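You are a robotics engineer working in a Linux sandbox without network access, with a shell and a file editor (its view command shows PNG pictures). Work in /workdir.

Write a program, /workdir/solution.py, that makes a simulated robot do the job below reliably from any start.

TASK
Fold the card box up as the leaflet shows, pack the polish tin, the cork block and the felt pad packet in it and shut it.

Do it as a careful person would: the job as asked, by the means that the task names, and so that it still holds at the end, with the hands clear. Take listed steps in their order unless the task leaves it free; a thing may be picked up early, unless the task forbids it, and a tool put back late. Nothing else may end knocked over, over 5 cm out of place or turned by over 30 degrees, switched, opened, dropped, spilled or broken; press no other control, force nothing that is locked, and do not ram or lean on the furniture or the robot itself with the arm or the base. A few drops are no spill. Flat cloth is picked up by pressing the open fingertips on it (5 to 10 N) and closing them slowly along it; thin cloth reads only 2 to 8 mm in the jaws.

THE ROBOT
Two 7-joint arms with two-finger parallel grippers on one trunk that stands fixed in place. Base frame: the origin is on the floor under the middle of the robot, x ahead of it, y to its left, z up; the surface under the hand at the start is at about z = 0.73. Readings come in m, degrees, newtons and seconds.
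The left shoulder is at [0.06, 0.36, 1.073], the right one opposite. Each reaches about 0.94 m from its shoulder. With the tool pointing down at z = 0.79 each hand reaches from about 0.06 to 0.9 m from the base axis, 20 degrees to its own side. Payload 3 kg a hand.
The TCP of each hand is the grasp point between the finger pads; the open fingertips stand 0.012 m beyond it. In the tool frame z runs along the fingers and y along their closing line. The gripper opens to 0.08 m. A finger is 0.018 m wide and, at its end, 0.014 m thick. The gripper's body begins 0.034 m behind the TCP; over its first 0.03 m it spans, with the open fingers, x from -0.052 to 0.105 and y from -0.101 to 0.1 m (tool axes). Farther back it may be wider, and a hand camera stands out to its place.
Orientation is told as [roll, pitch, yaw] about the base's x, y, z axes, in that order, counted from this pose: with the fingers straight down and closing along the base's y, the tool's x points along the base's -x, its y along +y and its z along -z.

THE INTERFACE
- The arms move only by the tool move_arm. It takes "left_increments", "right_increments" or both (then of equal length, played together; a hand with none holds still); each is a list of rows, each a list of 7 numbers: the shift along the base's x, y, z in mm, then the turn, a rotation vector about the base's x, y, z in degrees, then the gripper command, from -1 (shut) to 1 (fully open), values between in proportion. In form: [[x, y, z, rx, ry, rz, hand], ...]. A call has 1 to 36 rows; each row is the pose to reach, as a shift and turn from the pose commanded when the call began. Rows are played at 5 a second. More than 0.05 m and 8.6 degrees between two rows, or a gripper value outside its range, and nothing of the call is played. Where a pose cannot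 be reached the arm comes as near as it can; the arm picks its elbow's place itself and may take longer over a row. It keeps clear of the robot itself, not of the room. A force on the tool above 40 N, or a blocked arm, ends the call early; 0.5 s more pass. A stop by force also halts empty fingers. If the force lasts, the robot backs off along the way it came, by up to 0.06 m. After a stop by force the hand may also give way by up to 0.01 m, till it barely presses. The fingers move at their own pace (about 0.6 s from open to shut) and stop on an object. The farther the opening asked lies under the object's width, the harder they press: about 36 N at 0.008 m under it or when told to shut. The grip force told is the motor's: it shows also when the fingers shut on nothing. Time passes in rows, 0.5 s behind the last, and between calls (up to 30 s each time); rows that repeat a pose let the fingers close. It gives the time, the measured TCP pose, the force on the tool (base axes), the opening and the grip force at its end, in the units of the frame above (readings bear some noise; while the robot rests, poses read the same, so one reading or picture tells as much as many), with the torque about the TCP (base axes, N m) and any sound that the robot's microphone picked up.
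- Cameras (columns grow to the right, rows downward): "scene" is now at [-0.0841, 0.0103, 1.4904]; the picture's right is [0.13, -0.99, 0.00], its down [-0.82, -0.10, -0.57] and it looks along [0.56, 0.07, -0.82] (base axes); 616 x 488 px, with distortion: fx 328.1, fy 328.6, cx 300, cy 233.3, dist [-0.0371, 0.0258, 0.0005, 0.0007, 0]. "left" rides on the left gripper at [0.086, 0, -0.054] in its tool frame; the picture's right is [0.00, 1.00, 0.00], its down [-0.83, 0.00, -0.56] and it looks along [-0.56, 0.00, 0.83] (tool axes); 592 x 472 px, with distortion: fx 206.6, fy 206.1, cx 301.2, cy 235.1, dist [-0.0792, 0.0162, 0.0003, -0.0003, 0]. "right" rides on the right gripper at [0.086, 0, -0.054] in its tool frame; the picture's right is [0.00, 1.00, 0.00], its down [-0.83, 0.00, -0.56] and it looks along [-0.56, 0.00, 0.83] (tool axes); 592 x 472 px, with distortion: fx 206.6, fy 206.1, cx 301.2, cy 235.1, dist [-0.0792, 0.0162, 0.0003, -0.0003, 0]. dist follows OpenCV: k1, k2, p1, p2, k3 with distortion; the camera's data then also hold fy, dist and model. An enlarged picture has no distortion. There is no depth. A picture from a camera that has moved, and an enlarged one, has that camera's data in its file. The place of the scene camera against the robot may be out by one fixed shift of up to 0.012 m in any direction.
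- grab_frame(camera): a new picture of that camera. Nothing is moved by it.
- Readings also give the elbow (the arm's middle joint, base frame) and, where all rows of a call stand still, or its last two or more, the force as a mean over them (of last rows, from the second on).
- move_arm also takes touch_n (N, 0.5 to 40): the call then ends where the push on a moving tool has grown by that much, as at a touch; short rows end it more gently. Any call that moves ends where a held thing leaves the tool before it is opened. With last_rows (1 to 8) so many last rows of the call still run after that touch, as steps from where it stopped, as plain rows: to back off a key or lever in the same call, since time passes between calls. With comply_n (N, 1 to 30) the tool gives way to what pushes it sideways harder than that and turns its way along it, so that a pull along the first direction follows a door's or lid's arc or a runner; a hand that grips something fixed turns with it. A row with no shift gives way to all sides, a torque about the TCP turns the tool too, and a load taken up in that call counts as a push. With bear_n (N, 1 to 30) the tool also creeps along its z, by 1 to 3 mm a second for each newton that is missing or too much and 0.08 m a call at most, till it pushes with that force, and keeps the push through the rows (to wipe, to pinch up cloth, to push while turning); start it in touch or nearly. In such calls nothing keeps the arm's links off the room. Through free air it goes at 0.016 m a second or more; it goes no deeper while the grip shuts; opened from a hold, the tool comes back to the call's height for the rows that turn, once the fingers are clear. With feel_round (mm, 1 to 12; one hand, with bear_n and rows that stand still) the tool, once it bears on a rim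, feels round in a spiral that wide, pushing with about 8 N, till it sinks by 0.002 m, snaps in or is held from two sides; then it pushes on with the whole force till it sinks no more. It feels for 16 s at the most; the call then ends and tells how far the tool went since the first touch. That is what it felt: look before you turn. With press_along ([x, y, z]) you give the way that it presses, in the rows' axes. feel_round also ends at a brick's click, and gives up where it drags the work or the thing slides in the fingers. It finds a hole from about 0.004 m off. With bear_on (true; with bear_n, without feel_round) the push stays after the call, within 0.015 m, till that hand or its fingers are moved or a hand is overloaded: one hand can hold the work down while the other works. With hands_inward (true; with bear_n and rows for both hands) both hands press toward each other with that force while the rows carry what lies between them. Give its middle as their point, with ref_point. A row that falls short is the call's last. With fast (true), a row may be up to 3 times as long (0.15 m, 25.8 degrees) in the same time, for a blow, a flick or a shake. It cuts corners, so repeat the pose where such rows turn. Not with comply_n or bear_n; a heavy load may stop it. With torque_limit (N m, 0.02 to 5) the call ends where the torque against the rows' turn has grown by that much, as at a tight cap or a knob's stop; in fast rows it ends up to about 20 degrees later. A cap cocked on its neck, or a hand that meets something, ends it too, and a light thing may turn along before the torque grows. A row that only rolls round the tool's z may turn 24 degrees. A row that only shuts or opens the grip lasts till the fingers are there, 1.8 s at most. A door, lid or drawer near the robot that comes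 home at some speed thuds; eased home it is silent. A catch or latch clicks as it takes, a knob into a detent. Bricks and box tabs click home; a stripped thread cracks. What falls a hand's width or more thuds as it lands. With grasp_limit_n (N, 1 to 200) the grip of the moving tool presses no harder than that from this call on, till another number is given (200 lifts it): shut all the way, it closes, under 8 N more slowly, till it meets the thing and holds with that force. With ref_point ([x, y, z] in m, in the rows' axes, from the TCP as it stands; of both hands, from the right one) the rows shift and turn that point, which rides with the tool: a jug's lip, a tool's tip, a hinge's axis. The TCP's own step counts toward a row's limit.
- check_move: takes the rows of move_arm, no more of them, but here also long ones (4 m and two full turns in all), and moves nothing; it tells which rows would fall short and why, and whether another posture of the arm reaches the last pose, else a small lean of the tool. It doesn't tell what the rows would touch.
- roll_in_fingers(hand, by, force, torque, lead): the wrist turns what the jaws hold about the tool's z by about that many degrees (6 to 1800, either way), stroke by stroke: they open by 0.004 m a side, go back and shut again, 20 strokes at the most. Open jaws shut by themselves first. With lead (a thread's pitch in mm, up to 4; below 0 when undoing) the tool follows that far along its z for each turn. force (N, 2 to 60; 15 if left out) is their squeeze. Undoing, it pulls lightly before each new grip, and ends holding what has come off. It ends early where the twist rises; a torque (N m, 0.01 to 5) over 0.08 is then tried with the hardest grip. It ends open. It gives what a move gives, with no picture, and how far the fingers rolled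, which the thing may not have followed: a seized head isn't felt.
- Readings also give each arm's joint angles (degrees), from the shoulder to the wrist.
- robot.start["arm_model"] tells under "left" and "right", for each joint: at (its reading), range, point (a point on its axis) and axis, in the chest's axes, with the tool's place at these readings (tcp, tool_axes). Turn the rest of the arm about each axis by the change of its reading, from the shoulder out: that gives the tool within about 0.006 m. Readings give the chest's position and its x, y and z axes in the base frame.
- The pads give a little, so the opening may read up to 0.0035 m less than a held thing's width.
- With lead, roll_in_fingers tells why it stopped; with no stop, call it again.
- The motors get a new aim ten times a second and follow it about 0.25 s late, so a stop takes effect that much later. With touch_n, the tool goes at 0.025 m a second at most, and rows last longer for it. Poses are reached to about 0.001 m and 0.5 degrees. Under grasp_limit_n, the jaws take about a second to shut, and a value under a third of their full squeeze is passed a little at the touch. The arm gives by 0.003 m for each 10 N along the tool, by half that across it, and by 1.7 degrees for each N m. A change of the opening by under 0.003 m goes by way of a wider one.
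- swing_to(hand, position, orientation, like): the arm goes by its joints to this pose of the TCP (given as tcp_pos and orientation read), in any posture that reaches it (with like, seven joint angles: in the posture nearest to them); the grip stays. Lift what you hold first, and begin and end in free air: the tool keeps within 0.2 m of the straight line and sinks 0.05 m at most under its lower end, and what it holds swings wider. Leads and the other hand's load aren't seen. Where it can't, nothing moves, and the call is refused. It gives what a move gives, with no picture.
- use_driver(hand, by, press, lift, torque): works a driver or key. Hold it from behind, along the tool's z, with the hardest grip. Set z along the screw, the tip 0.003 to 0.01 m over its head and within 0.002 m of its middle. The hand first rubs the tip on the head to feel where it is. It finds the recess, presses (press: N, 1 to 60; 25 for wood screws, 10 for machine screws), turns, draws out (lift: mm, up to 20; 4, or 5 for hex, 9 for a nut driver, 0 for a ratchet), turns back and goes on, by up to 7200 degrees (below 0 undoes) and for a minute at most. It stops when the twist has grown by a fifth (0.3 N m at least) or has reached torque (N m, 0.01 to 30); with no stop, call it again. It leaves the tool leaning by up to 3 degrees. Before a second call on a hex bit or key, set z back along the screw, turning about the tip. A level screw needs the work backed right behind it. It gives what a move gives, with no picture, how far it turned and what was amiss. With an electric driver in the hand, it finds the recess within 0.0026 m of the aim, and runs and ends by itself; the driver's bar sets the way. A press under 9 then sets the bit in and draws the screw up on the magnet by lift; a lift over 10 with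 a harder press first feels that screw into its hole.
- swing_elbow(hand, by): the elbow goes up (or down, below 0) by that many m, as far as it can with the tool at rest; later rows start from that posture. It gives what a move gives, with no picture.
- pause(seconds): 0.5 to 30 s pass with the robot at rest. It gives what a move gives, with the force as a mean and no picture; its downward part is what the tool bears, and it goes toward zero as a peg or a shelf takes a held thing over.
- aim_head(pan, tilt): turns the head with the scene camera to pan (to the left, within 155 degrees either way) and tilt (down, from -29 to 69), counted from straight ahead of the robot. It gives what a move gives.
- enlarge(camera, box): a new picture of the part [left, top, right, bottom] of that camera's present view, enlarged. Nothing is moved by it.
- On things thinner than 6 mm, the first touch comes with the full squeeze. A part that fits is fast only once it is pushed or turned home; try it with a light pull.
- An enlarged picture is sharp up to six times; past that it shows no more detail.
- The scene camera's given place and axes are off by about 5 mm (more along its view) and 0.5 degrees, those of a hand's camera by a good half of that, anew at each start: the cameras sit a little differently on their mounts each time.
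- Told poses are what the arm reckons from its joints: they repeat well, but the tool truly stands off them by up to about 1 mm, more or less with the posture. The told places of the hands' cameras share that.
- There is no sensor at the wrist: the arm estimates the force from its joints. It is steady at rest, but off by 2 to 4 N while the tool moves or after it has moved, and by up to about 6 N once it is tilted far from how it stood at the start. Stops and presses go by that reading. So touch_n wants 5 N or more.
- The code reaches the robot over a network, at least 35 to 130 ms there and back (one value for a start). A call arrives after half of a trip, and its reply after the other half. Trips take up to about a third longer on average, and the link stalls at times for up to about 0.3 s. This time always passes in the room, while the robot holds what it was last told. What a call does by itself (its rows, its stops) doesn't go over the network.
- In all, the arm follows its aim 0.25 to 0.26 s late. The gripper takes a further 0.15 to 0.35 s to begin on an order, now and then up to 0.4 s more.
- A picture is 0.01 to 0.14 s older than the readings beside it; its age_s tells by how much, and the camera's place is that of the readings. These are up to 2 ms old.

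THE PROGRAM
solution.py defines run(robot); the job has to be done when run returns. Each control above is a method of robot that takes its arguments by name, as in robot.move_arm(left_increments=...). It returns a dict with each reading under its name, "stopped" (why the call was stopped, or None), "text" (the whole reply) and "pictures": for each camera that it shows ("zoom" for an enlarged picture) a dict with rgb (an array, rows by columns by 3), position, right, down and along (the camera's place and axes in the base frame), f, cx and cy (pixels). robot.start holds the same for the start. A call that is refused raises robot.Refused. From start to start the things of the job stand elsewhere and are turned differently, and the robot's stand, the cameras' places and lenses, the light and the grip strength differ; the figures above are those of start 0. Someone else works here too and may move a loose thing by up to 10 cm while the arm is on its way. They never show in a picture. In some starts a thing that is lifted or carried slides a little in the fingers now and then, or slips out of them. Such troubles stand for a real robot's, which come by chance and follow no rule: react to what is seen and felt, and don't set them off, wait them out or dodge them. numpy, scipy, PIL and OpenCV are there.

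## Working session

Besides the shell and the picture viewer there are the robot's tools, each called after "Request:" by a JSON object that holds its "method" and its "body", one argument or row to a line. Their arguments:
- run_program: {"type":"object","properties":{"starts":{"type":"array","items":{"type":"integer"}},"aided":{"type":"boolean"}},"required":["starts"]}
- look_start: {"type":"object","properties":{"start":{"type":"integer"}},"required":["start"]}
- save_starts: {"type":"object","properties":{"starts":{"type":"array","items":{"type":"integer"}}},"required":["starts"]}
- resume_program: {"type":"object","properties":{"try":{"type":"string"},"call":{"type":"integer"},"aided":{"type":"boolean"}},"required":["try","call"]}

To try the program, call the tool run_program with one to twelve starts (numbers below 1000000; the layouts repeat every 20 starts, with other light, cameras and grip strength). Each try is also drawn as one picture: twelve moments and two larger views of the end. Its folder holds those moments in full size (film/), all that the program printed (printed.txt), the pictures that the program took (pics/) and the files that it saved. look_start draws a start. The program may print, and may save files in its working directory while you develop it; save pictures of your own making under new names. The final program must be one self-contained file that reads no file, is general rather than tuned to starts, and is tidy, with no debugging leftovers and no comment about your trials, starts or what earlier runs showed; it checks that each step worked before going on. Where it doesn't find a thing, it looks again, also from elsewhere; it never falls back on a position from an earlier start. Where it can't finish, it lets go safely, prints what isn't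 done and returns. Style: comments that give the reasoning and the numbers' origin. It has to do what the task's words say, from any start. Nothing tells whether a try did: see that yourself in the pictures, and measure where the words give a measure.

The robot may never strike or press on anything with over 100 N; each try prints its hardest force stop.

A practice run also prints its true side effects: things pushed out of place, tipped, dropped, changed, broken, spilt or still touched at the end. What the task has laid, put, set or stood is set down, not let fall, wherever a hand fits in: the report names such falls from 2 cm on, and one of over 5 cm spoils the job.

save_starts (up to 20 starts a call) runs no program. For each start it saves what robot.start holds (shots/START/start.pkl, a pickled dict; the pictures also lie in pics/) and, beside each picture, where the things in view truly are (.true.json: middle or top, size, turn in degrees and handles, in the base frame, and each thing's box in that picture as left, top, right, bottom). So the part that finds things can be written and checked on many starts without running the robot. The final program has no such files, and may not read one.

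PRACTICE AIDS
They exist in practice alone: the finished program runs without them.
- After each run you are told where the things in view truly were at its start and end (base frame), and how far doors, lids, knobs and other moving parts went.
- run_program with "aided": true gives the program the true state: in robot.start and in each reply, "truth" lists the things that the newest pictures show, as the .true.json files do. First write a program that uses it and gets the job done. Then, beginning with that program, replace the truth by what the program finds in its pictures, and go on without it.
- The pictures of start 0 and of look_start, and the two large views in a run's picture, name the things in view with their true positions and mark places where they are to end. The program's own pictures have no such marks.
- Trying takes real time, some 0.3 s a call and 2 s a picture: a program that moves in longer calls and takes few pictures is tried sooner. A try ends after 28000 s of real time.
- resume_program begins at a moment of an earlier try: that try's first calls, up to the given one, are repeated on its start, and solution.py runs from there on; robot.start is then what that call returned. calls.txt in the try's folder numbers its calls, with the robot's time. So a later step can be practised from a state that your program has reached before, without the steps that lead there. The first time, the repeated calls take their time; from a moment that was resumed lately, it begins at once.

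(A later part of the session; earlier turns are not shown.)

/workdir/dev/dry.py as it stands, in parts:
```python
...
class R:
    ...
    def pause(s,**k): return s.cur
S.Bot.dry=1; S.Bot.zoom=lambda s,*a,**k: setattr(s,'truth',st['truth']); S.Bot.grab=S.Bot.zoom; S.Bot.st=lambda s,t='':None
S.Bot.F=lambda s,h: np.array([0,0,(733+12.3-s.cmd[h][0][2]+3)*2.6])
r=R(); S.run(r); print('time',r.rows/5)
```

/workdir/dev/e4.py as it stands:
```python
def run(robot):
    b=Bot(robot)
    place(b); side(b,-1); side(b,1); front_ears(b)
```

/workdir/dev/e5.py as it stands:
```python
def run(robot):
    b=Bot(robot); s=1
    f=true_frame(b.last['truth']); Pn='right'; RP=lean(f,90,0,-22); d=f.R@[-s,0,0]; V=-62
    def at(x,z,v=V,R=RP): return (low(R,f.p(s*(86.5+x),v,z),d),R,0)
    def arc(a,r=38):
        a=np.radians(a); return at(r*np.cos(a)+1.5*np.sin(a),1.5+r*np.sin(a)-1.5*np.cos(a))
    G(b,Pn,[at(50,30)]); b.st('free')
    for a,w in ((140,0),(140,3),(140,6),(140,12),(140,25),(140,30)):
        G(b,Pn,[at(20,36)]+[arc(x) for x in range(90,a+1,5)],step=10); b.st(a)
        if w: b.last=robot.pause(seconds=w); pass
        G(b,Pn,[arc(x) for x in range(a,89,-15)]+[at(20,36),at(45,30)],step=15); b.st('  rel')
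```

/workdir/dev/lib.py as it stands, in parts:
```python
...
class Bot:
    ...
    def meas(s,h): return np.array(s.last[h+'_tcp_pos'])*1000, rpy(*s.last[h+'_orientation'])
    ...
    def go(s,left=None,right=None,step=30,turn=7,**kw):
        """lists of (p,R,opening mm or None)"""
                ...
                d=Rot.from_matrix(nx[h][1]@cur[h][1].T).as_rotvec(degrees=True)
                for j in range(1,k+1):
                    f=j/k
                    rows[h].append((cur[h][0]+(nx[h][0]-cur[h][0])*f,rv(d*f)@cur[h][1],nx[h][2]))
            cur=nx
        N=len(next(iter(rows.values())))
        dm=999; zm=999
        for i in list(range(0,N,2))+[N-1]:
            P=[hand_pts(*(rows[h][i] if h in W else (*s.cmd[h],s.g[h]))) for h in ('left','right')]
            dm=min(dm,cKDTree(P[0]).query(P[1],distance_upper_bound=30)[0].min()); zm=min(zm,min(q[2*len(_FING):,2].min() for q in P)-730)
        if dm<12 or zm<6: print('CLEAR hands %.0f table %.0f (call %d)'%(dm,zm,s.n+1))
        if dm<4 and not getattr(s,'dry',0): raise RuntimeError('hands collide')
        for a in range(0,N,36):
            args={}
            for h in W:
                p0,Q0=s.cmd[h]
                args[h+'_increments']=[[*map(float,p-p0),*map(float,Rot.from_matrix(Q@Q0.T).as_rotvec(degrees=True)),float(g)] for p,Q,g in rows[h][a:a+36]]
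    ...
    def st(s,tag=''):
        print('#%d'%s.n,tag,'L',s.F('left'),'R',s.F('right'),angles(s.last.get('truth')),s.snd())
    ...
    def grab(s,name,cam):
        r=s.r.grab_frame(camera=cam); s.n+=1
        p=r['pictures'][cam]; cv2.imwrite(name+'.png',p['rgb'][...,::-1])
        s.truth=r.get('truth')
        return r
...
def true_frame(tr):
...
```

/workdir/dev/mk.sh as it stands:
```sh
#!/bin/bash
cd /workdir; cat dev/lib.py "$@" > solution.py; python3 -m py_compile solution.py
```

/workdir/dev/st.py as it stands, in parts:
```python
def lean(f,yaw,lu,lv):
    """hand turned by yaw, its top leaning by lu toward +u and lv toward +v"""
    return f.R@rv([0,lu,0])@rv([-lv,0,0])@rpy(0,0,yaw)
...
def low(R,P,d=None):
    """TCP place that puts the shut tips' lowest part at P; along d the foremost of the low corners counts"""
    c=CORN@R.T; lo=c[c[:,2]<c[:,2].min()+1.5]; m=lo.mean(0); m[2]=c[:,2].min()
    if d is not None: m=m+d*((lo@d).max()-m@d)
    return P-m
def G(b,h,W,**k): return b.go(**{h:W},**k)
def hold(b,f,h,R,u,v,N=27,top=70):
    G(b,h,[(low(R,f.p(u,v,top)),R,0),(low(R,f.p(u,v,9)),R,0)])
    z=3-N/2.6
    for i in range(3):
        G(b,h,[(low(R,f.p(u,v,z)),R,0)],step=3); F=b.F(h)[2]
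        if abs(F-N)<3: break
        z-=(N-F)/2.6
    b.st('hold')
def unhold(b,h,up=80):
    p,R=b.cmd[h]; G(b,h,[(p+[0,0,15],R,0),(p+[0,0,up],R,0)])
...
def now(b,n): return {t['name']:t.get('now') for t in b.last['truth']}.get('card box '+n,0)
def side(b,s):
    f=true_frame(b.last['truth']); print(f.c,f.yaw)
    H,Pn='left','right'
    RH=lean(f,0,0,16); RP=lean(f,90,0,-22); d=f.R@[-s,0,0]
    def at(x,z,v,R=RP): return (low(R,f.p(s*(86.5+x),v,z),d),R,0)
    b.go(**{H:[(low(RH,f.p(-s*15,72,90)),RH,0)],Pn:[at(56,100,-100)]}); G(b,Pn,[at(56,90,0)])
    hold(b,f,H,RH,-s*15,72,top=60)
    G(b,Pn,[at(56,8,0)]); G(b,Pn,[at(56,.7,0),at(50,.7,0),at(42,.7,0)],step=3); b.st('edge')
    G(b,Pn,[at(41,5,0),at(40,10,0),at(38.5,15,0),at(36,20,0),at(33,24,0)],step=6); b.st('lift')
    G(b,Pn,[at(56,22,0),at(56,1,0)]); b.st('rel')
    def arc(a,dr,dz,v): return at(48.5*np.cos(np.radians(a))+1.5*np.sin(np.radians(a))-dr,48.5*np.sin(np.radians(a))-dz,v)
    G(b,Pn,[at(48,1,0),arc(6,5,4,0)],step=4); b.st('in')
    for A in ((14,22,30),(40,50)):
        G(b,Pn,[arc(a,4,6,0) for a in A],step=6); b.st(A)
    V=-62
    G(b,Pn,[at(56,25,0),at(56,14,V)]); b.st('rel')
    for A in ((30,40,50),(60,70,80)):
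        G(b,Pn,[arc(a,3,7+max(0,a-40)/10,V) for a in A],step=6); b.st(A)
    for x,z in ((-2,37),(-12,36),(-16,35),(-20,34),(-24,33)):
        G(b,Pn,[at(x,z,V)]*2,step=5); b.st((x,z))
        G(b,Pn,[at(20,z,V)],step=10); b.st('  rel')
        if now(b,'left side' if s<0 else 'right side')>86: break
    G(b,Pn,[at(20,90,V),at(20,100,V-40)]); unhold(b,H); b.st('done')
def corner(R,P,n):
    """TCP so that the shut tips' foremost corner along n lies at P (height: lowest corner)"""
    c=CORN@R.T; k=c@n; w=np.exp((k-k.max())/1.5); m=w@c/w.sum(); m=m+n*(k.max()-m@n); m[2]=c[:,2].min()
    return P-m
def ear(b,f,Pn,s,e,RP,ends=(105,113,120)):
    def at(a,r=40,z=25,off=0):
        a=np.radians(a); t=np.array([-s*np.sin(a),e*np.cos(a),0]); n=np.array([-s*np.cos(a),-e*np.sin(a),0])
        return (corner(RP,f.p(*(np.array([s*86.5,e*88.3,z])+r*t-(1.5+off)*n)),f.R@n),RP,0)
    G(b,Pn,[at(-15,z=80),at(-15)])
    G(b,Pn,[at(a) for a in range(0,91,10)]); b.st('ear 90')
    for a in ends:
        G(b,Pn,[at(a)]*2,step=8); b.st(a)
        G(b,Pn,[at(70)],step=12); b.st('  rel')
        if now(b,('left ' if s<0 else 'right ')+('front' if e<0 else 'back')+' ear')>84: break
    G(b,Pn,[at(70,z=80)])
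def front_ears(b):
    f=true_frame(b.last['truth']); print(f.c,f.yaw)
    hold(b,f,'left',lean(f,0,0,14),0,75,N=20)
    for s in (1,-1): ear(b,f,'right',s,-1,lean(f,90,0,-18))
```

Request:
{"method": "resume_program", "body": {
  "try": "012_start18",
  "call": 51,
  "aided": true
}}

```text
start 18: the program ran to its end; ended at 166 s after 16 calls; force stops 0; side effects: care box is still touched; picture: runs/013_start18/film.png
truly, at the start (base frame, m): card box middle [0.617, -0.029, 0.731], turned 1.0 degrees; polish tin middle [0.541, -0.353, 0.74], turned 129.0 degrees; card box inside top [0.617, -0.027, 0.733], turned 1.0 degrees; cork block middle [0.659, -0.32, 0.739], turned 30.0 degrees; felt pad packet middle [0.55, 0.424, 0.74], turned 58.0 degrees; card box lid middle [0.612, 0.198, 0.731], turned to 0.0 degrees (shut 90.0, open 0.0); card box right lid wing middle [0.713, 0.203, 0.731], turned to 0.0 degrees (shut 90.0, open 0.0); card box left lid wing middle [0.511, 0.199, 0.731], turned to 0.0 degrees (shut 90.0, open 0.0); card box back wall middle [0.615, 0.087, 0.731], turned to -0.0 degrees (shut 90.0, open 0.0); card box lid flap middle [0.61, 0.303, 0.731], turned to 0.0 degrees (shut 90.0, open 0.0); card box right back ear middle [0.725, 0.089, 0.731], turned to 0.0 degrees (shut 90.0, open 0.0); card box left back ear middle [0.504, 0.084, 0.731], turned to 0.0 degrees (shut 90.0, open 0.0); card box inner wall middle [0.621, -0.199, 0.731], turned to 0.0 degrees (shut 90.0, open 0.0); leaflet middle [0.875, 0.05, 0.863], turned -80.0 degrees; card box wall top middle [0.62, -0.172, 0.731], turned to -0.0 degrees (shut 90.0, open 0.0); card box front wall middle [0.62, -0.144, 0.731], turned to -0.0 degrees (shut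 90.0, open 0.0)
truly, at the end (base frame, m): card box middle [0.524, -0.003, 0.731], turned 1.0 degrees; polish tin middle [0.541, -0.353, 0.74], turned 129.0 degrees; card box inside top [0.524, -0.001, 0.733], turned 1.0 degrees; cork block middle [0.659, -0.32, 0.739], turned 30.0 degrees; felt pad packet middle [0.55, 0.424, 0.74], turned 58.0 degrees; card box back wall middle [0.522, 0.113, 0.732], turned to 0.3 degrees (shut 90.0, open 0.0); card box right front ear middle [0.629, -0.111, 0.757], turned to -43.0 degrees (shut 90.0, open 0.0); card box right side middle [0.608, -0.002, 0.756], turned to 94.6 degrees (shut 90.0, open 0.0); card box left back ear middle [0.412, 0.111, 0.733], turned to 0.1 degrees (shut 90.0, open 0.0); card box left side middle [0.413, -0.004, 0.733], turned to 3.8 degrees (shut 90.0, open 0.0); card box right back ear middle [0.625, 0.106, 0.757], turned to -43.1 degrees (shut 90.0, open 0.0); card box front wall middle [0.525, -0.119, 0.732], turned to 0.0 degrees (shut 90.0, open 0.0); card box lid middle [0.521, 0.223, 0.732], turned to -0.3 degrees (shut 90.0, open 0.0); card box wall top middle [0.525, -0.146, 0.732], turned to -0.0 degrees (shut 90.0, open 0.0); card box left lid wing middle [0.42, 0.226, 0.732], turned to 0.0 degrees (shut 90.0, open 0.0); card box inner wall middle [0.525, -0.173, 0.732], turned to -0.0 degrees (shut 90.0, open 0.0)
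truly, parts that move: card box lid turns from 90 (shut) to 0 (open) degrees: 0 at the start, -0.3 to 0 on the way, -0.3 at the end; card box right lid wing turns from 90 (shut) to 0 (open) degrees: 0 at the start, 0 to 0 on the way, 0 at the end; card box left lid wing turns from 90 (shut) to 0 (open) degrees: 0 at the start, 0 to 0 on the way, 0 at the end; card box back wall turns from 90 (shut) to 0 (open) degrees: -0 at the start, -0 to 0.3 on the way, 0.3 at the end; card box lid flap turns from 90 (shut) to 0 (open) degrees: 0 at the start, 0 to 0 on the way, 0 at the end; card box right back ear turns from 90 (shut) to 0 (open) degrees: 0 at the start, -78.9 to 0.1 on the way, -43.1 at the end; card box left back ear turns from 90 (shut) to 0 (open) degrees: 0 at the start, 0 to 0.1 on the way, 0.1 at the end; card box inner wall turns from 90 (shut) to 0 (open) degrees: 0 at the start, 0 to 0 on the way, -0 at the end
#1 free L [-4.9 -0.6 24. ] R [ 1.5 -1.8  1.1] box 523,-3,731 y1 t0 Rs=43 Ls=4 
#2 120 L [-5.2  0.  24.2] R [ 3.7 -1.7  7.6] box 523,-3,731 y1 t0 Rs=113 Ls=4 
#3   rel L [-5.  -0.4 24.4] R [ 0.2 -0.4  1.1] box 523,-3,731 y1 t0 Rs=56 Ls=4 
#4 120 L [-4.7 -1.  24.2] R [ 5.3 -1.7  6.4] box 523,-3,731 y1 t0 Rs=114 Ls=4 
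#4   held L [-3.2  0.2 23.7] R [ 5.1 -1.8  6.2] box 523,-3,731 y1 t0 Rs=114 Ls=4 
#5   rel L [-3.   0.1 23.7] R [-0.4 -0.4  2.6] box 523,-3,731 y1 t0 Rs=67 Ls=4 
#6 145 L [-2.8 -0.3 23.4] R [ 4.7 -0.3  9. ] box 523,-3,731 y1 t0 Rs=136 Ls=4 Rfe=-2 Rbe=-2 
#7   rel L [-3.   0.1 23.7] R [ 0.3 -0.5  1.8] box 523,-3,731 y1 t0 Rs=73 Ls=4 Rfe=-1 Rbe=-1 
#8 165 L [-2.  -0.3 23. ] R [ 1.6  0.4 21.8] box 523,-3,731 y1 t0 Rs=144 Ls=4 Rfe=-19 Rbe=-19 
#9   rel L [-2.8 -0.1 23.2] R [ 1.8 -1.2  2.9] box 523,-3,731 y1 t0 Rs=79 Ls=4 Rfe=-8 Rbe=-8 
#10 180 L [-1.2 -0.3 23.1] R [-4.5 -2.8 30.6] box 523,-3,731 y1 t0 Rs=151 Ls=4 Rfe=-42 Rbe=-42 
#11   rel L [-2.9 -0.2 23.6] R [ 0.4 -1.   2.9] box 523,-3,731 y1 t0 Rs=85 Ls=4 Rfe=-33 Rbe=-33 
#12 190 L [-0.3 -1.2 22.3] R [-9.  -3.1 37.5] box 523,-3,731 y1 t0 Rs=161 Ls=4 Rfe=-79 Rbe=-79 
#12   held L [-0.3 -1.2 21.9] R [-7.3 -2.6 36.9] box 524,-3,731 y1 t0 Rs=161 Ls=4 Rfe=-79 Rbe=-79 
#13   rel L [-2.1 -0.3 23.4] R [ 1.8 -2.4  2.5] box 524,-3,731 y1 t0 Rs=95 Ls=4 Rfe=-43 Rbe=-43 
#13   later L [-1.1 -0.8 23. ] R [ 0.9 -2.3  2.5] box 524,-3,731 y1 t0 Rs=95 Ls=4 Rfe=-43 Rbe=-43
```

```bash
cd /workdir
python3 - <<'E'
s=open('/workdir/dev/e5.py').read()
s=s.replace("((120,0),(120,10),(145,0),(165,0),(180,0),(190,3))","((140,0),(140,3),(140,6),(140,12),(140,25),(140,30))").replace("    b.last=robot.pause(seconds=20); b.st('  later')\n","").replace("b.st('  held')","pass")
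open('/workdir/dev/e5.py','w').write(s)
E
dev/mk.sh dev/st.py dev/e5.py
```

```text
(no output)
```

Request:
{"method": "resume_program", "body": {
  "try": "012_start18",
  "call": 51,
  "aided": true
}}

```text
start 18: the program ran to its end; ended at 206 s after 18 calls; force stops 0; side effects: care box is still touched; picture: runs/014_start18/film.png
truly, at the start (base frame, m): card box middle [0.617, -0.029, 0.731], turned 1.0 degrees; polish tin middle [0.541, -0.353, 0.74], turned 129.0 degrees; card box inside top [0.617, -0.027, 0.733], turned 1.0 degrees; cork block middle [0.659, -0.32, 0.739], turned 30.0 degrees; felt pad packet middle [0.55, 0.424, 0.74], turned 58.0 degrees; card box lid middle [0.612, 0.198, 0.731], turned to 0.0 degrees (shut 90.0, open 0.0); card box right lid wing middle [0.713, 0.203, 0.731], turned to 0.0 degrees (shut 90.0, open 0.0); card box left lid wing middle [0.511, 0.199, 0.731], turned to 0.0 degrees (shut 90.0, open 0.0); card box back wall middle [0.615, 0.087, 0.731], turned to -0.0 degrees (shut 90.0, open 0.0); card box lid flap middle [0.61, 0.303, 0.731], turned to 0.0 degrees (shut 90.0, open 0.0); card box right back ear middle [0.725, 0.089, 0.731], turned to 0.0 degrees (shut 90.0, open 0.0); card box left back ear middle [0.504, 0.084, 0.731], turned to 0.0 degrees (shut 90.0, open 0.0); card box inner wall middle [0.621, -0.199, 0.731], turned to 0.0 degrees (shut 90.0, open 0.0); leaflet middle [0.875, 0.05, 0.863], turned -80.0 degrees; card box wall top middle [0.62, -0.172, 0.731], turned to -0.0 degrees (shut 90.0, open 0.0); card box front wall middle [0.62, -0.144, 0.731], turned to -0.0 degrees (shut 90.0, open 0.0)
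truly, at the end (base frame, m): card box middle [0.523, -0.003, 0.731], turned 0.0 degrees; polish tin middle [0.541, -0.353, 0.74], turned 129.0 degrees; card box inside top [0.523, -0.001, 0.733], turned 0.0 degrees; cork block middle [0.659, -0.32, 0.739], turned 30.0 degrees; card box back wall middle [0.522, 0.113, 0.732], turned to 0.3 degrees (shut 90.0, open 0.0); card box right side middle [0.614, -0.002, 0.755], turned to 80.0 degrees (shut 90.0, open 0.0); card box right front ear middle [0.615, -0.12, 0.755], turned to -0.8 degrees (shut 90.0, open 0.0); card box left back ear middle [0.412, 0.112, 0.733], turned to 0.1 degrees (shut 90.0, open 0.0); card box left side middle [0.413, -0.004, 0.733], turned to 3.8 degrees (shut 90.0, open 0.0); card box right back ear middle [0.613, 0.113, 0.755], turned to -0.8 degrees (shut 90.0, open 0.0); card box front wall middle [0.524, -0.119, 0.732], turned to 0.0 degrees (shut 90.0, open 0.0); card box lid middle [0.522, 0.223, 0.732], turned to -0.3 degrees (shut 90.0, open 0.0); card box wall top middle [0.524, -0.146, 0.732], turned to -0.0 degrees (shut 90.0, open 0.0); card box left lid wing middle [0.421, 0.226, 0.732], turned to 0.0 degrees (shut 90.0, open 0.0); card box inner wall middle [0.525, -0.173, 0.732], turned to -0.0 degrees (shut 90.0, open 0.0); card box right lid wing middle [0.622, 0.227, 0.732], turned to 0.0 degrees (shut 90.0, open 0.0)
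truly, parts that move: card box lid turns from 90 (shut) to 0 (open) degrees: 0 at the start, -0.3 to 0 on the way, -0.3 at the end; card box right lid wing turns from 90 (shut) to 0 (open) degrees: 0 at the start, 0 to 0 on the way, 0 at the end; card box left lid wing turns from 90 (shut) to 0 (open) degrees: 0 at the start, 0 to 0 on the way, 0 at the end; card box back wall turns from 90 (shut) to 0 (open) degrees: -0 at the start, -0 to 0.3 on the way, 0.3 at the end; card box lid flap turns from 90 (shut) to 0 (open) degrees: 0 at the start, 0 to 0 on the way, 0 at the end; card box right back ear turns from 90 (shut) to 0 (open) degrees: 0 at the start, -0.8 to 0.1 on the way, -0.8 at the end; card box left back ear turns from 90 (shut) to 0 (open) degrees: 0 at the start, 0 to 0.1 on the way, 0.1 at the end; card box inner wall turns from 90 (shut) to 0 (open) degrees: 0 at the start, 0 to 0 on the way, -0 at the end
#1 free L [-4.9 -0.6 24. ] R [ 1.5 -1.8  1.1] box 523,-3,731 y1 t0 Rs=43 Ls=4 
#2 140 L [-5.1 -0.2 24.1] R [ 1.5 -1.9  7.8] box 523,-3,731 y1 t0 Rs=132 Ls=4 
#3   rel L [-4.8 -0.9 23.6] R [ 1.7 -1.8  1.3] box 523,-3,731 y1 t0 Rs=67 Ls=4 
#4 140 L [-4.9 -1.1 23.9] R [ 4.6 -1.8  8.1] box 523,-3,731 y1 t0 Rs=134 Ls=4 
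#5   rel L [-2.9 -0.4 23.5] R [-0.4 -1.6  2.2] box 523,-3,731 y1 t0 Rs=77 Ls=4 Rfe=-1 Rbe=-1 
#6 140 L [-2.7  0.1 23.8] R [ 3.  -0.9  6.9] box 523,-3,731 y1 t0 Rs=135 Ls=4 Rfe=-1 Rbe=-1 
#7   rel L [-3.6  0.  23.5] R [-0.9 -0.6  1.9] box 523,-3,731 y1 t0 Rs=80 Ls=4 Rfe=-1 Rbe=-1 
#8 140 L [-3.3  0.2 23.4] R [ 2.5 -0.3  6.3] box 523,-3,731 y1 t0 Rs=134 Ls=4 Rfe=-1 Rbe=-1 
#9   rel L [-2.6  0.  23.3] R [ 1.8 -0.3  1.8] box 523,-3,731 y1 t0 Rs=80 Ls=4 Rfe=-1 Rbe=-1 
#10 140 L [-2.1  0.1 23.4] R [ 3.4 -0.5  7.2] box 523,-3,731 y1 t0 Rs=135 Ls=4 Rfe=-1 Rbe=-1 
#11   rel L [-1.6 -0.1 22.6] R [ 1.8 -1.4  1.3] box 523,-3,731 y1 t0 Rs=80 Ls=4 Rfe=-1 Rbe=-1 
#12 140 L [-1.1  0.  22.6] R [ 3.7 -1.7  6.4] box 523,-3,731 y1 t0 Rs=134 Ls=4 Rfe=-1 Rbe=-1 
#13   rel L [-0.7  0.6 22.2] R [ 0.1 -1.3  1.7] box 523,-3,731 y0 t0 Rs=80 Ls=4 Rfe=-1 Rbe=-1
```

```bash
cd /workdir; cat runs/014_start18/calls.txt | tail -19 | tr '\n' ';'
```

```text
51 90.9 s move_arm;52 91.8 s move_arm;53 95.7 s move_arm;54 98.0 s move_arm;55 101.5 s move_arm;56 105.0 s pause;57 107.4 s move_arm;58 110.9 s move_arm;59 117.5 s pause;60 119.6 s move_arm;61 123.2 s move_arm;62 135.7 s pause;63 138.0 s move_arm;64 141.5 s move_arm;65 167.1 s pause;66 169.5 s move_arm;67 173.0 s move_arm;68 203.6 s pause;69 205.7 s move_arm;
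```

```bash
cd /workdir
python3 - <<'E'
s=open('dev/st.py').read()
a=s.index('def hold('); b=s.index('def unhold')
s=s[:a]+'''def hold(b,f,h,R,u,v,N=27,top=70,pre=np.zeros(3)):
    F0=b.F(h); p=low(R,f.p(u,v,3-N/2.6))
    G(b,h,[(low(R,f.p(u,v,top)),R,0),(low(R,f.p(u,v,9)),R,0)])
    for i in range(3):
        G(b,h,[(p,R,0)],step=3); e=pre+[0,0,N]-b.F(h)
        if np.abs(e).max()<2.5: break
        p=p-e/[3.3,3.3,2.6]
    b.st('hold')
'''+s[b:]
a=s.index('def side('); b=s.index('def corner')
s=s[:a]+'''def wait(b,t): b.last=b.r.pause(seconds=t); b.n+=1
class Crease:
    def __init__(s,b,h,R,o,d,al,L):
        s.b,s.h,s.R,s.o,s.d,s.al,s.L=b,h,R,o,d,al,L
    def at(s,x,z,v): return (low(s.R,s.o-s.d*x+s.al*v+[0,0,z],s.d),s.R,0)
    def x(s): return (s.at(0,0,0)[0]-s.b.meas(s.h)[0])@s.d
    def edge(s,a,dr,dz,v):
        a=np.radians(a); return s.at(s.L*np.cos(a)+1.5*np.sin(a)-dr,s.L*np.sin(a)-dz,v)
    def face(s,a,r,v,off=0):
        a=np.radians(a); return s.at(r*np.cos(a)+(1.5-off)*np.sin(a),1.5+r*np.sin(a)-(1.5-off)*np.cos(a),v)
    def lift(s,v,N=11):
        b,h,L=s.b,s.h,s.L
        G(b,h,[s.at(L+8,60,v),s.at(L+8,8,v)]); G(b,h,[s.at(L+8,.7,v),s.at(L+4,.7,v)],step=3); x=L-3
        for i in range(4):
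            G(b,h,[s.at(x,.7,v)],step=3); F=-b.F(h)@s.d
            if F>N-1.5: break
            x-=min(4,(N-F)/2.2)
        e=s.x()-L; b.st('edge %.1f F %.1f pen %.1f'%(e,F,s.x()-x)); pen=s.x()-x; s.o=s.o-s.d*e
        G(b,h,[s.edge(a,pen*k,0,v) for a,k in((5,1),(11,1.05),(17,1.05),(23,1),(30,.9))],step=8); b.st('lift')
        G(b,h,[s.at(L+8,L*.45,v),s.at(L+8,1,v)]); b.st('rel')
        G(b,h,[s.at(L,1,v),s.edge(6,5,4,v)],step=4)
        G(b,h,[s.edge(a,4,6,v) for a in(14,22,30,40,52)],step=12); b.st('52')
    def over(s,v,r,peak,N=None,back=True):
        b,h,L=s.b,s.h,s.L
        G(b,h,[s.edge(a,3,7+max(0,a-40)/10,v) for a in(30,40,50,60,70,80)]+[s.face(a,r,v,2) for a in list(range(90,peak,10))+[peak]],step=10); b.st('peak')
        if N:
            for i in range(4):
                F=b.F(h)[2]
                if F>N-2: break
                G(b,h,[(b.cmd[h][0]+[0,0,-min(8,(N-F)/1.2)]+s.d*1.5,s.R,0)],step=3); b.st('  more')
        wait(b,4); b.st('held')
        G(b,h,[s.face(a,r,v,-3) for a in(140,120,100,80)]+[s.at(25,r,v),s.at(25,90,v)],step=15); b.st('rel')
def side(b,s):
    f=true_frame(b.last['truth']); print(f.c,f.yaw)
    H,Pn='left','right'
    RH=lean(f,0,0,16); c=Crease(b,Pn,lean(f,90,0,-22),f.p(s*86.5,0,0),f.R@[-s,0,0],f.R@[0,1,0],48.5)
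    b.go(**{H:[(low(RH,f.p(-s*15,72,90)),RH,0)],Pn:[c.at(56,100,-100)]})
    hold(b,f,H,RH,-s*15,72,top=60,pre=c.d*4)
    G(b,Pn,[c.at(56,90,0)]); c.lift(-5)
    G(b,Pn,[c.at(56,25,-5),c.at(56,12,-62)])
    c.over(-62,38,155,N=25)
    G(b,Pn,[c.at(25,100,-110)]); unhold(b,H); b.st('done')
'''+s[b:]
a=s.index("    G(b,Pn,[at(-15,z=80)"); b=s.index('def front_ears')
s=s[:a]+'''    G(b,Pn,[at(-65,z=80),at(-65)])
    G(b,Pn,[at(a) for a in list(range(-50,peak,10))+[peak]]); b.st('ear peak'); wait(b,4)
    G(b,Pn,[at(a,off=2) for a in range(peak,55,-20)]+[at(55,off=2),at(55,z=80)]); b.st('  rel')
'''+s[b:]
s=s.replace("ends=(105,113,120)","peak=150")
open('dev/st.py','w').write(s)
d=open('dev/dry.py').read()
d=d.replace("np.array([0,0,(733+12.3-s.cmd[h][0][2]+3)*2.6])","np.array([0,0,(733+12.3-s.cmd[h][0][2]+3)*2.6])").replace("r=R(); S.run(r)","S.hold=lambda b,f,h,R,u,v,**k: S.G(b,h,[(S.low(R,f.p(u,v,3)),R,0)])\nr=R(); S.run(r)")
open('dev/dry.py','w').write(d)
E
dev/mk.sh dev/st.py dev/e4.py; python3 dev/dry.py 18 | tail -40
```

```text
['', 'n', 'inside', 'k', 'packet', 'lid', 'right lid wing', 'left lid wing', 'back wall', 'lid flap', 'right back ear', 'left back ear', 'inner wall', '', 'wall top', 'front wall']
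[617. -29. 730.] 1.2811616946420656
CLEAR hands 8 table 25 (call 18)
CLEAR hands 3 table 25 (call 21)
[617. -29. 730.] 1.2811616946420656
CLEAR hands 8 table 25 (call 40)
CLEAR hands 3 table 25 (call 43)
[617. -29. 730.] 1.2811616946420656
time 107.1
```

```bash
cd /workdir; sed -i 's/^r=R(); S.run(r)/S.Crease.x=lambda s: s.L\nS.Bot.F=lambda s,h: np.array([0,0,30.])\nr=R(); S.run(r)/' dev/dry.py; python3 dev/dry.py 18 | tail -40
```

```text
['', 'n', 'inside', 'k', 'packet', 'lid', 'right lid wing', 'left lid wing', 'back wall', 'lid flap', 'right back ear', 'left back ear', 'inner wall', '', 'wall top', 'front wall']
[617. -29. 730.] 1.2811616946420656
CLEAR hands 9 table 25 (call 18)
CLEAR hands 10 table 25 (call 21)
[617. -29. 730.] 1.2811616946420656
CLEAR hands 9 table 25 (call 37)
CLEAR hands 10 table 25 (call 40)
[617. -29. 730.] 1.2811616946420656
time 100.1
```

Request:
{"method": "run_program", "body": {
  "starts": [18],
  "aided": true
}}

```text
start 18: the program crashed; ended at 39 s after 20 calls; force stops 0; side effects: care box is still touched; care box left side is still touched; picture: runs/015_start18/film.png
truly, at the start (base frame, m): card box middle [0.617, -0.029, 0.731], turned 1.0 degrees; polish tin middle [0.541, -0.353, 0.74], turned 129.0 degrees; card box inside top [0.617, -0.027, 0.733], turned 1.0 degrees; cork block middle [0.659, -0.32, 0.739], turned 30.0 degrees; felt pad packet middle [0.55, 0.424, 0.74], turned 58.0 degrees; card box lid middle [0.612, 0.198, 0.731], turned to 0.0 degrees (shut 90.0, open 0.0); card box right lid wing middle [0.713, 0.203, 0.731], turned to 0.0 degrees (shut 90.0, open 0.0); card box left lid wing middle [0.511, 0.199, 0.731], turned to 0.0 degrees (shut 90.0, open 0.0);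 card box back wall middle [0.615, 0.087, 0.731], turned to -0.0 degrees (shut 90.0, open 0.0); card box lid flap middle [0.61, 0.303, 0.731], turned to 0.0 degrees (shut 90.0, open 0.0); card box right back ear middle [0.725, 0.089, 0.731], turned to 0.0 degrees (shut 90.0, open 0.0); card box left back ear middle [0.504, 0.084, 0.731], turned to 0.0 degrees (shut 90.0, open 0.0); card box inner wall middle [0.621, -0.199, 0.731], turned to 0.0 degrees (shut 90.0, open 0.0); leaflet middle [0.875, 0.05, 0.863], turned -80.0 degrees; card box wall top middle [0.62, -0.172, 0.731], turned to -0.0 degrees (shut 90.0, open 0.0); card box front wall middle [0.62, -0.144, 0.731], turned to -0.0 degrees (shut 90.0, open 0.0)
truly, at the end (base frame, m): card box middle [0.523, -0.001, 0.731], turned 2.0 degrees; polish tin middle [0.541, -0.353, 0.74], turned 129.0 degrees; card box inside top [0.523, 0.001, 0.733], turned 2.0 degrees; cork block middle [0.659, -0.32, 0.739], turned 30.0 degrees; felt pad packet middle [0.55, 0.424, 0.74], turned 58.0 degrees; card box left side middle [0.413, -0.004, 0.735], turned to 7.3 degrees (shut 90.0, open 0.0); card box back wall middle [0.52, 0.115, 0.731], turned to 0.1 degrees (shut 90.0, open 0.0); card box right back ear middle [0.63, 0.118, 0.732], turned to 0.1 degrees (shut 90.0, open 0.0); card box right side middle [0.634, 0.003, 0.732], turned to 0.1 degrees (shut 90.0, open 0.0); card box left front ear middle [0.417, -0.122, 0.735], turned to -0.0 degrees (shut 90.0, open 0.0); card box left back ear middle [0.409, 0.111, 0.734], turned to 0.1 degrees (shut 90.0, open 0.0); card box lid middle [0.516, 0.226, 0.732], turned to -0.1 degrees (shut 90.0, open 0.0); card box front wall middle [0.527, -0.116, 0.732], turned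 to 0.1 degrees (shut 90.0, open 0.0); card box right lid wing middle [0.617, 0.232, 0.732], turned to 0.0 degrees (shut 90.0, open 0.0); card box wall top middle [0.528, -0.144, 0.732], turned to 0.0 degrees (shut 90.0, open 0.0); card box right front ear middle [0.638, -0.114, 0.732], turned to -0.0 degrees (shut 90.0, open 0.0)
truly, parts that move: card box lid turns from 90 (shut) to 0 (open) degrees: 0 at the start, -0.1 to 0 on the way, -0.1 at the end; card box right lid wing turns from 90 (shut) to 0 (open) degrees: 0 at the start, 0 to 0 on the way, 0 at the end; card box left lid wing turns from 90 (shut) to 0 (open) degrees: 0 at the start, 0 to 0 on the way, 0 at the end; card box back wall turns from 90 (shut) to 0 (open) degrees: -0 at the start, -0 to 0.1 on the way, 0.1 at the end; card box lid flap turns from 90 (shut) to 0 (open) degrees: 0 at the start, 0 to 0 on the way, 0 at the end; card box right back ear turns from 90 (shut) to 0 (open) degrees: 0 at the start, 0 to 0.1 on the way, 0.1 at the end; card box left back ear turns from 90 (shut) to 0 (open) degrees: 0 at the start, 0 to 0.1 on the way, 0.1 at the end; card box inner wall turns from 90 (shut) to 0 (open) degrees: 0 at the start, 0 to 0 on the way, 0 at the end
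#3 drag L [0.8 0.1 0.4] R [ 1.4 -1.3  2.6] box 536,-5,731 y2 t0  
#5 drag L [0.4 0.7 1.3] R [ 1.1 -1.3  1.7] box 523,-1,731 y2 t0  
['', 'n', 'inside', 'k', 'packet', 'lid flap', 'lid', 'left lid wing', 'right lid wing']
[523.  -1. 730.] 1.8299136395070548
#12 hold L [ 2.  -0.7 23.7] R [-0.3  0.5  1.6] box 523,-1,731 y2 t0  
#17 edge -2.6 F 10.0 pen 4.3 L [ 2.8 -1.2 23.1] R [-9.9 -4.7  3.1] box 523,-1,731 y2 t0  
#18 lift L [ 2.4 -0.6 23.7] R [-6.2 -3.1 -0.2] box 523,-1,731 y2 t0 Ls=28 
#19 rel L [ 2.  -0.7 23.5] R [ 1.  -0.8  2.2] box 523,-1,731 y2 t0 Ls=8 
CLEAR hands 4 table 10 (call 21)
Traceback (most recent call last):
  File "solution.py", line 203, in run
    place(b); side(b,-1); side(b,1); front_ears(b)
              ~~~~^^^^^^
  File "solution.py", line 182, in side
    G(b,Pn,[c.at(56,90,0)]); c.lift(-5)
                             ~~~~~~^^^^
  File "solution.py", line 165, in lift
    G(b,h,[s.edge(a,4,6,v) for a in(14,22,30,40,52)],step=12); b.st('52')
    ~^^^^^^^^^^^^^^^^^^^^^^^^^^^^^^^^^^^^^^^^^^^^^^^^^^^^^^^^
  File "solution.py", line 122, in G
    def G(b,h,W,**k): return b.go(**{h:W},**k)
                             ~~~~^^^^^^^^^^^^^
  File "solution.py", line 55, in go
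    if dm<4 and not getattr(s,'dry',0): raise RuntimeError('hands collide')
                                        ^^^^^^^^^^^^^^^^^^^^^^^^^^^^^^^^^^^
RuntimeError: hands collide
```

```bash
cd /workdir; sed -i 's/if h in W else (\*s.cmd\[h\],s.g\[h\])/if h in W else (*s.meas(h),s.g[h])/' dev/lib.py
sed -i 's/s.o=s.o-s.d\*e$/s.o=s.o-s.d*(e+.2*F); pen+=.2*F/; s/c.lift(-5)/c.lift(-16)/; s/c.at(56,25,-5)/c.at(56,25,-16)/' dev/st.py; grep -n "pen+=" dev/st.py; head -9 runs/015_start18/calls.txt | tr '\n' ';'
cat > dev/e4.py <<'E'
def run(robot):
    b=Bot(robot); b.grab('a00','scene'); b.last['truth']=b.truth
    side(b,-1); side(b,1); front_ears(b)
E
dev/mk.sh dev/st.py dev/e4.py
```

```text
49:        e=s.x()-L; b.st('edge %.1f F %.1f pen %.1f'%(e,F,s.x()-x)); pen=s.x()-x; s.o=s.o-s.d*(e+.2*F); pen+=.2*F
1 2.6 s move_arm;2 6.9 s move_arm;3 11.9 s move_arm;4 13.2 s move_arm;5 15.3 s move_arm;6 19.3 s move_arm;7 19.3 s grab_frame;8 22.9 s move_arm;9 24.1 s move_arm;
```

Request:
{"method": "resume_program", "body": {
  "try": "015_start18",
  "call": 6,
  "aided": true
}}

```text
start 18: the program ran to its end; ended at 129 s after 61 calls; force stops 0; side effects: care box is still touched; picture: runs/016_start18/film.png
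truly, at the start (base frame, m): card box middle [0.617, -0.029, 0.731], turned 1.0 degrees; polish tin middle [0.541, -0.353, 0.74], turned 129.0 degrees; card box inside top [0.617, -0.027, 0.733], turned 1.0 degrees; cork block middle [0.659, -0.32, 0.739], turned 30.0 degrees; felt pad packet middle [0.55, 0.424, 0.74], turned 58.0 degrees; card box lid middle [0.612, 0.198, 0.731], turned to 0.0 degrees (shut 90.0, open 0.0); card box right lid wing middle [0.713, 0.203, 0.731], turned to 0.0 degrees (shut 90.0, open 0.0); card box left lid wing middle [0.511, 0.199, 0.731], turned to 0.0 degrees (shut 90.0, open 0.0); card box back wall middle [0.615, 0.087, 0.731], turned to -0.0 degrees (shut 90.0, open 0.0); card box lid flap middle [0.61, 0.303, 0.731], turned to 0.0 degrees (shut 90.0, open 0.0); card box right back ear middle [0.725, 0.089, 0.731], turned to 0.0 degrees (shut 90.0, open 0.0); card box left back ear middle [0.504, 0.084, 0.731], turned to 0.0 degrees (shut 90.0, open 0.0); card box inner wall middle [0.621, -0.199, 0.731], turned to 0.0 degrees (shut 90.0, open 0.0); leaflet middle [0.875, 0.05, 0.863], turned -80.0 degrees; card box wall top middle [0.62, -0.172, 0.731], turned to -0.0 degrees (shut 90.0, open 0.0); card box front wall middle [0.62, -0.144, 0.731], turned to -0.0 degrees (shut 90.0, open 0.0)
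truly, at the end (base frame, m): card box middle [0.52, -0.001, 0.731], turned 1.0 degrees; polish tin middle [0.541, -0.353, 0.74], turned 129.0 degrees; card box inside top [0.52, 0.0, 0.733], turned 1.0 degrees; cork block middle [0.659, -0.32, 0.739], turned 30.0 degrees; felt pad packet middle [0.55, 0.424, 0.74], turned 58.0 degrees; card box back wall middle [0.518, 0.114, 0.731], turned to 0.1 degrees (shut 90.0, open 0.0); card box left front ear middle [0.413, -0.121, 0.739], turned to -0.0 degrees (shut 90.0, open 0.0); card box front wall middle [0.522, -0.117, 0.732], turned to 0.5 degrees (shut 90.0, open 0.0); card box wall top middle [0.523, -0.145, 0.732], turned to -0.0 degrees (shut 90.0, open 0.0); card box right back ear middle [0.627, 0.116, 0.74], turned to 0.1 degrees (shut 90.0, open 0.0); card box left back ear middle [0.409, 0.112, 0.739], turned to 0.1 degrees (shut 90.0, open 0.0); card box inner wall middle [0.523, -0.171, 0.732], turned to -0.0 degrees (shut 90.0, open 0.0); card box right side middle [0.629, 0.001, 0.74], turned to 21.2 degrees (shut 90.0, open 0.0); card box left side middle [0.411, -0.003, 0.739], turned to 19.2 degrees (shut 90.0, open 0.0); card box lid middle [0.516, 0.225, 0.732], turned to -0.1 degrees (shut 90.0, open 0.0); card box right lid wing middle [0.616, 0.23, 0.732], turned to 0.0 degrees (shut 90.0, open 0.0)
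truly, parts that move: card box lid turns from 90 (shut) to 0 (open) degrees: 0 at the start, -0.3 to 0 on the way, -0.1 at the end; card box right lid wing turns from 90 (shut) to 0 (open) degrees: 0 at the start, 0 to 0 on the way, 0 at the end; card box left lid wing turns from 90 (shut) to 0 (open) degrees: 0 at the start, 0 to 0 on the way, 0 at the end; card box back wall turns from 90 (shut) to 0 (open) degrees: -0 at the start, -0 to 0.3 on the way, 0.1 at the end; card box lid flap turns from 90 (shut) to 0 (open) degrees: 0 at the start, 0 to 0 on the way, 0 at the end; card box right back ear turns from 90 (shut) to 0 (open) degrees: 0 at the start, 0 to 0.1 on the way, 0.1 at the end; card box left back ear turns from 90 (shut) to 0 (open) degrees: 0 at the start, 0 to 0.1 on the way, 0.1 at the end; card box inner wall turns from 90 (shut) to 0 (open) degrees: 0 at the start, 0 to 0 on the way, -0 at the end
,-1,731 y2 t0  
#13 edge -3.6 F 10.6 pen 5.4 L [ 3.2 -0.7 23.2] R [-10.5  -3.2   4.6] box 524,-1,731 y2 t0  
#14 lift L [ 4.5 -0.3 23. ] R [-6.2 -2.3 -0.4] box 525,0,731 y2 t0 Ls=26 
#15 rel L [ 3.8  0.4 24.3] R [ 1.6 -1.4  1.4] box 525,0,731 y2 t0 Ls=7 
CLEAR hands 10 table 22 (call 17)
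#17 52 L [ 4.7 -0.4 23.5] R [-6.4 -2.8  1.2] box 525,0,731 y2 t0 Ls=48 
#19 peak L [ 4.5  0.4 24.4] R [ 0.1 -1.8  2.7] box 526,0,731 y3 t0 Ls=19 
#20   more L [ 4.7  0.2 24.4] R [ 0.6 -1.5  1.6] box 526,0,731 y3 t0 Ls=19 
#21   more L [ 5.1  0.3 23.8] R [-2.5 -0.2  8.8] box 526,0,731 y3 t0 Ls=19 
#22   more L [ 5.8  0.4 23.3] R [-9.8 -3.4 27.8] box 526,0,731 y3 t0 Ls=19 
#23 held L [ 5.6  0.5 23.7] R [-9.6 -3.4 27.7] box 526,0,731 y3 t0 Ls=19 
#24 rel L [ 3.8  1.5 24.2] R [ 0.1 -0.3  2.2] box 526,0,731 y3 t0 Ls=19 
#26 done L [0.7 1.5 1.8] R [ 1.  -1.1  2.3] box 523,0,731 y3 t0 Ls=19 
[523.   0. 730.] 3.2939649878451007
#30 hold L [-5.9  1.7 24.7] R [ 1.4 -0.6  0.7] box 523,0,731 y3 t0 Ls=19 
#36 edge -2.7 F 9.7 pen 3.0 L [-5.5  0.6 24.3] R [9.7 0.4 3.2] box 522,-1,731 y3 t0 Rs=1 Ls=19 
#37 lift L [-5.  -0.5 23.6] R [ 1.  -1.5  1.5] box 522,-1,731 y2 t0 Rs=4 Ls=19 
#38 rel L [-5.6 -0.7 24.1] R [ 0.5 -0.6  0.4] box 522,-1,731 y2 t0 Rs=4 Ls=19 
CLEAR hands 10 table 23 (call 40)
#40 52 L [-4.4 -1.4 24.1] R [ 8.4 -1.4  3.4] box 521,-2,731 y2 t0 Rs=48 Ls=19 
#42 peak L [-4.7 -2.3 23.8] R [ 1.  -0.5  2.4] box 520,-2,731 y1 t0 Rs=21 Ls=19 fw=1 
#43   more L [-4.4 -2.1 23.7] R [ 0.8 -1.   3.5] box 520,-2,731 y1 t0 Rs=21 Ls=19 fw=1 
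#44   more L [-4.3 -2.  23.8] R [-0.9 -1.1  7.6] box 520,-2,731 y1 t0 Rs=21 Ls=19 fw=1 
#45   more L [-3.4 -2.3 23.2] R [-3.2 -1.7 21.9] box 520,-2,731 y1 t0 Rs=21 Ls=19 fw=1 
#46   more L [-3.5 -2.  23.2] R [-2.  -0.4 27.7] box 520,-2,731 y1 t0 Rs=21 Ls=19 fw=1 
#47 held L [-3.  -2.1 23.4] R [-1.6 -0.8 27.6] box 520,-2,731 y1 t0 Rs=21 Ls=19 fw=1 
#48 rel L [-3.9 -1.1 23.9] R [ 0.9 -1.1  2.6] box 520,-2,731 y1 t0 Rs=21 Ls=19 fw=1 
#50 done L [ 0.1 -1.2  0.8] R [ 1.4 -1.6  1.2] box 520,-1,731 y1 t0 Rs=21 Ls=19 
[520.  -1. 730.] 1.2275788321345544
#53 hold L [-1.6  1.2 18.6] R [ 1.6 -1.3  1.5] box 520,-1,731 y1 t0 Rs=21 Ls=19 
#55 ear peak L [-1.7  0.8 18.9] R [-0.2 -0.8  2.2] box 520,-1,731 y1 t0 Rs=21 Ls=19 
#57   rel L [ 0.   1.  17.7] R [ 0.7 -2.   2.1] box 520,-1,731 y1 t0 Rs=21 Ls=19 
#59 ear peak L [ 0.1  0.2 17.5] R [ 2.5 -1.4  1.8] box 520,-1,731 y1 t0 Rs=21 Ls=19 
#61   rel L [ 1.1  0.2 16.5] R [ 1.3 -1.2  1.4] box 520,-1,731 y1 t0 Rs=21 Ls=19
```

```bash
cd /workdir; sed -i 's/G(b,h,\[s.edge(a,3,7+max(0,a-40)\/10,v) for a in(30,40,50,60,70,80)\]/G(b,h,[s.at(L+3,3,v)]+[s.edge(a,3,9+max(0,a-40)\/20,v) for a in(18,30,40,50,60,70,80)]/; s/def lift(s,v,N=11)/def lift(s,v,N=13)/; s/c.at(56,12,-62)/c.at(56,5,-62)/; s/x=L-3$/x=L-6/' dev/st.py; dev/mk.sh dev/st.py dev/e4.py
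```

```text
(no output)
```

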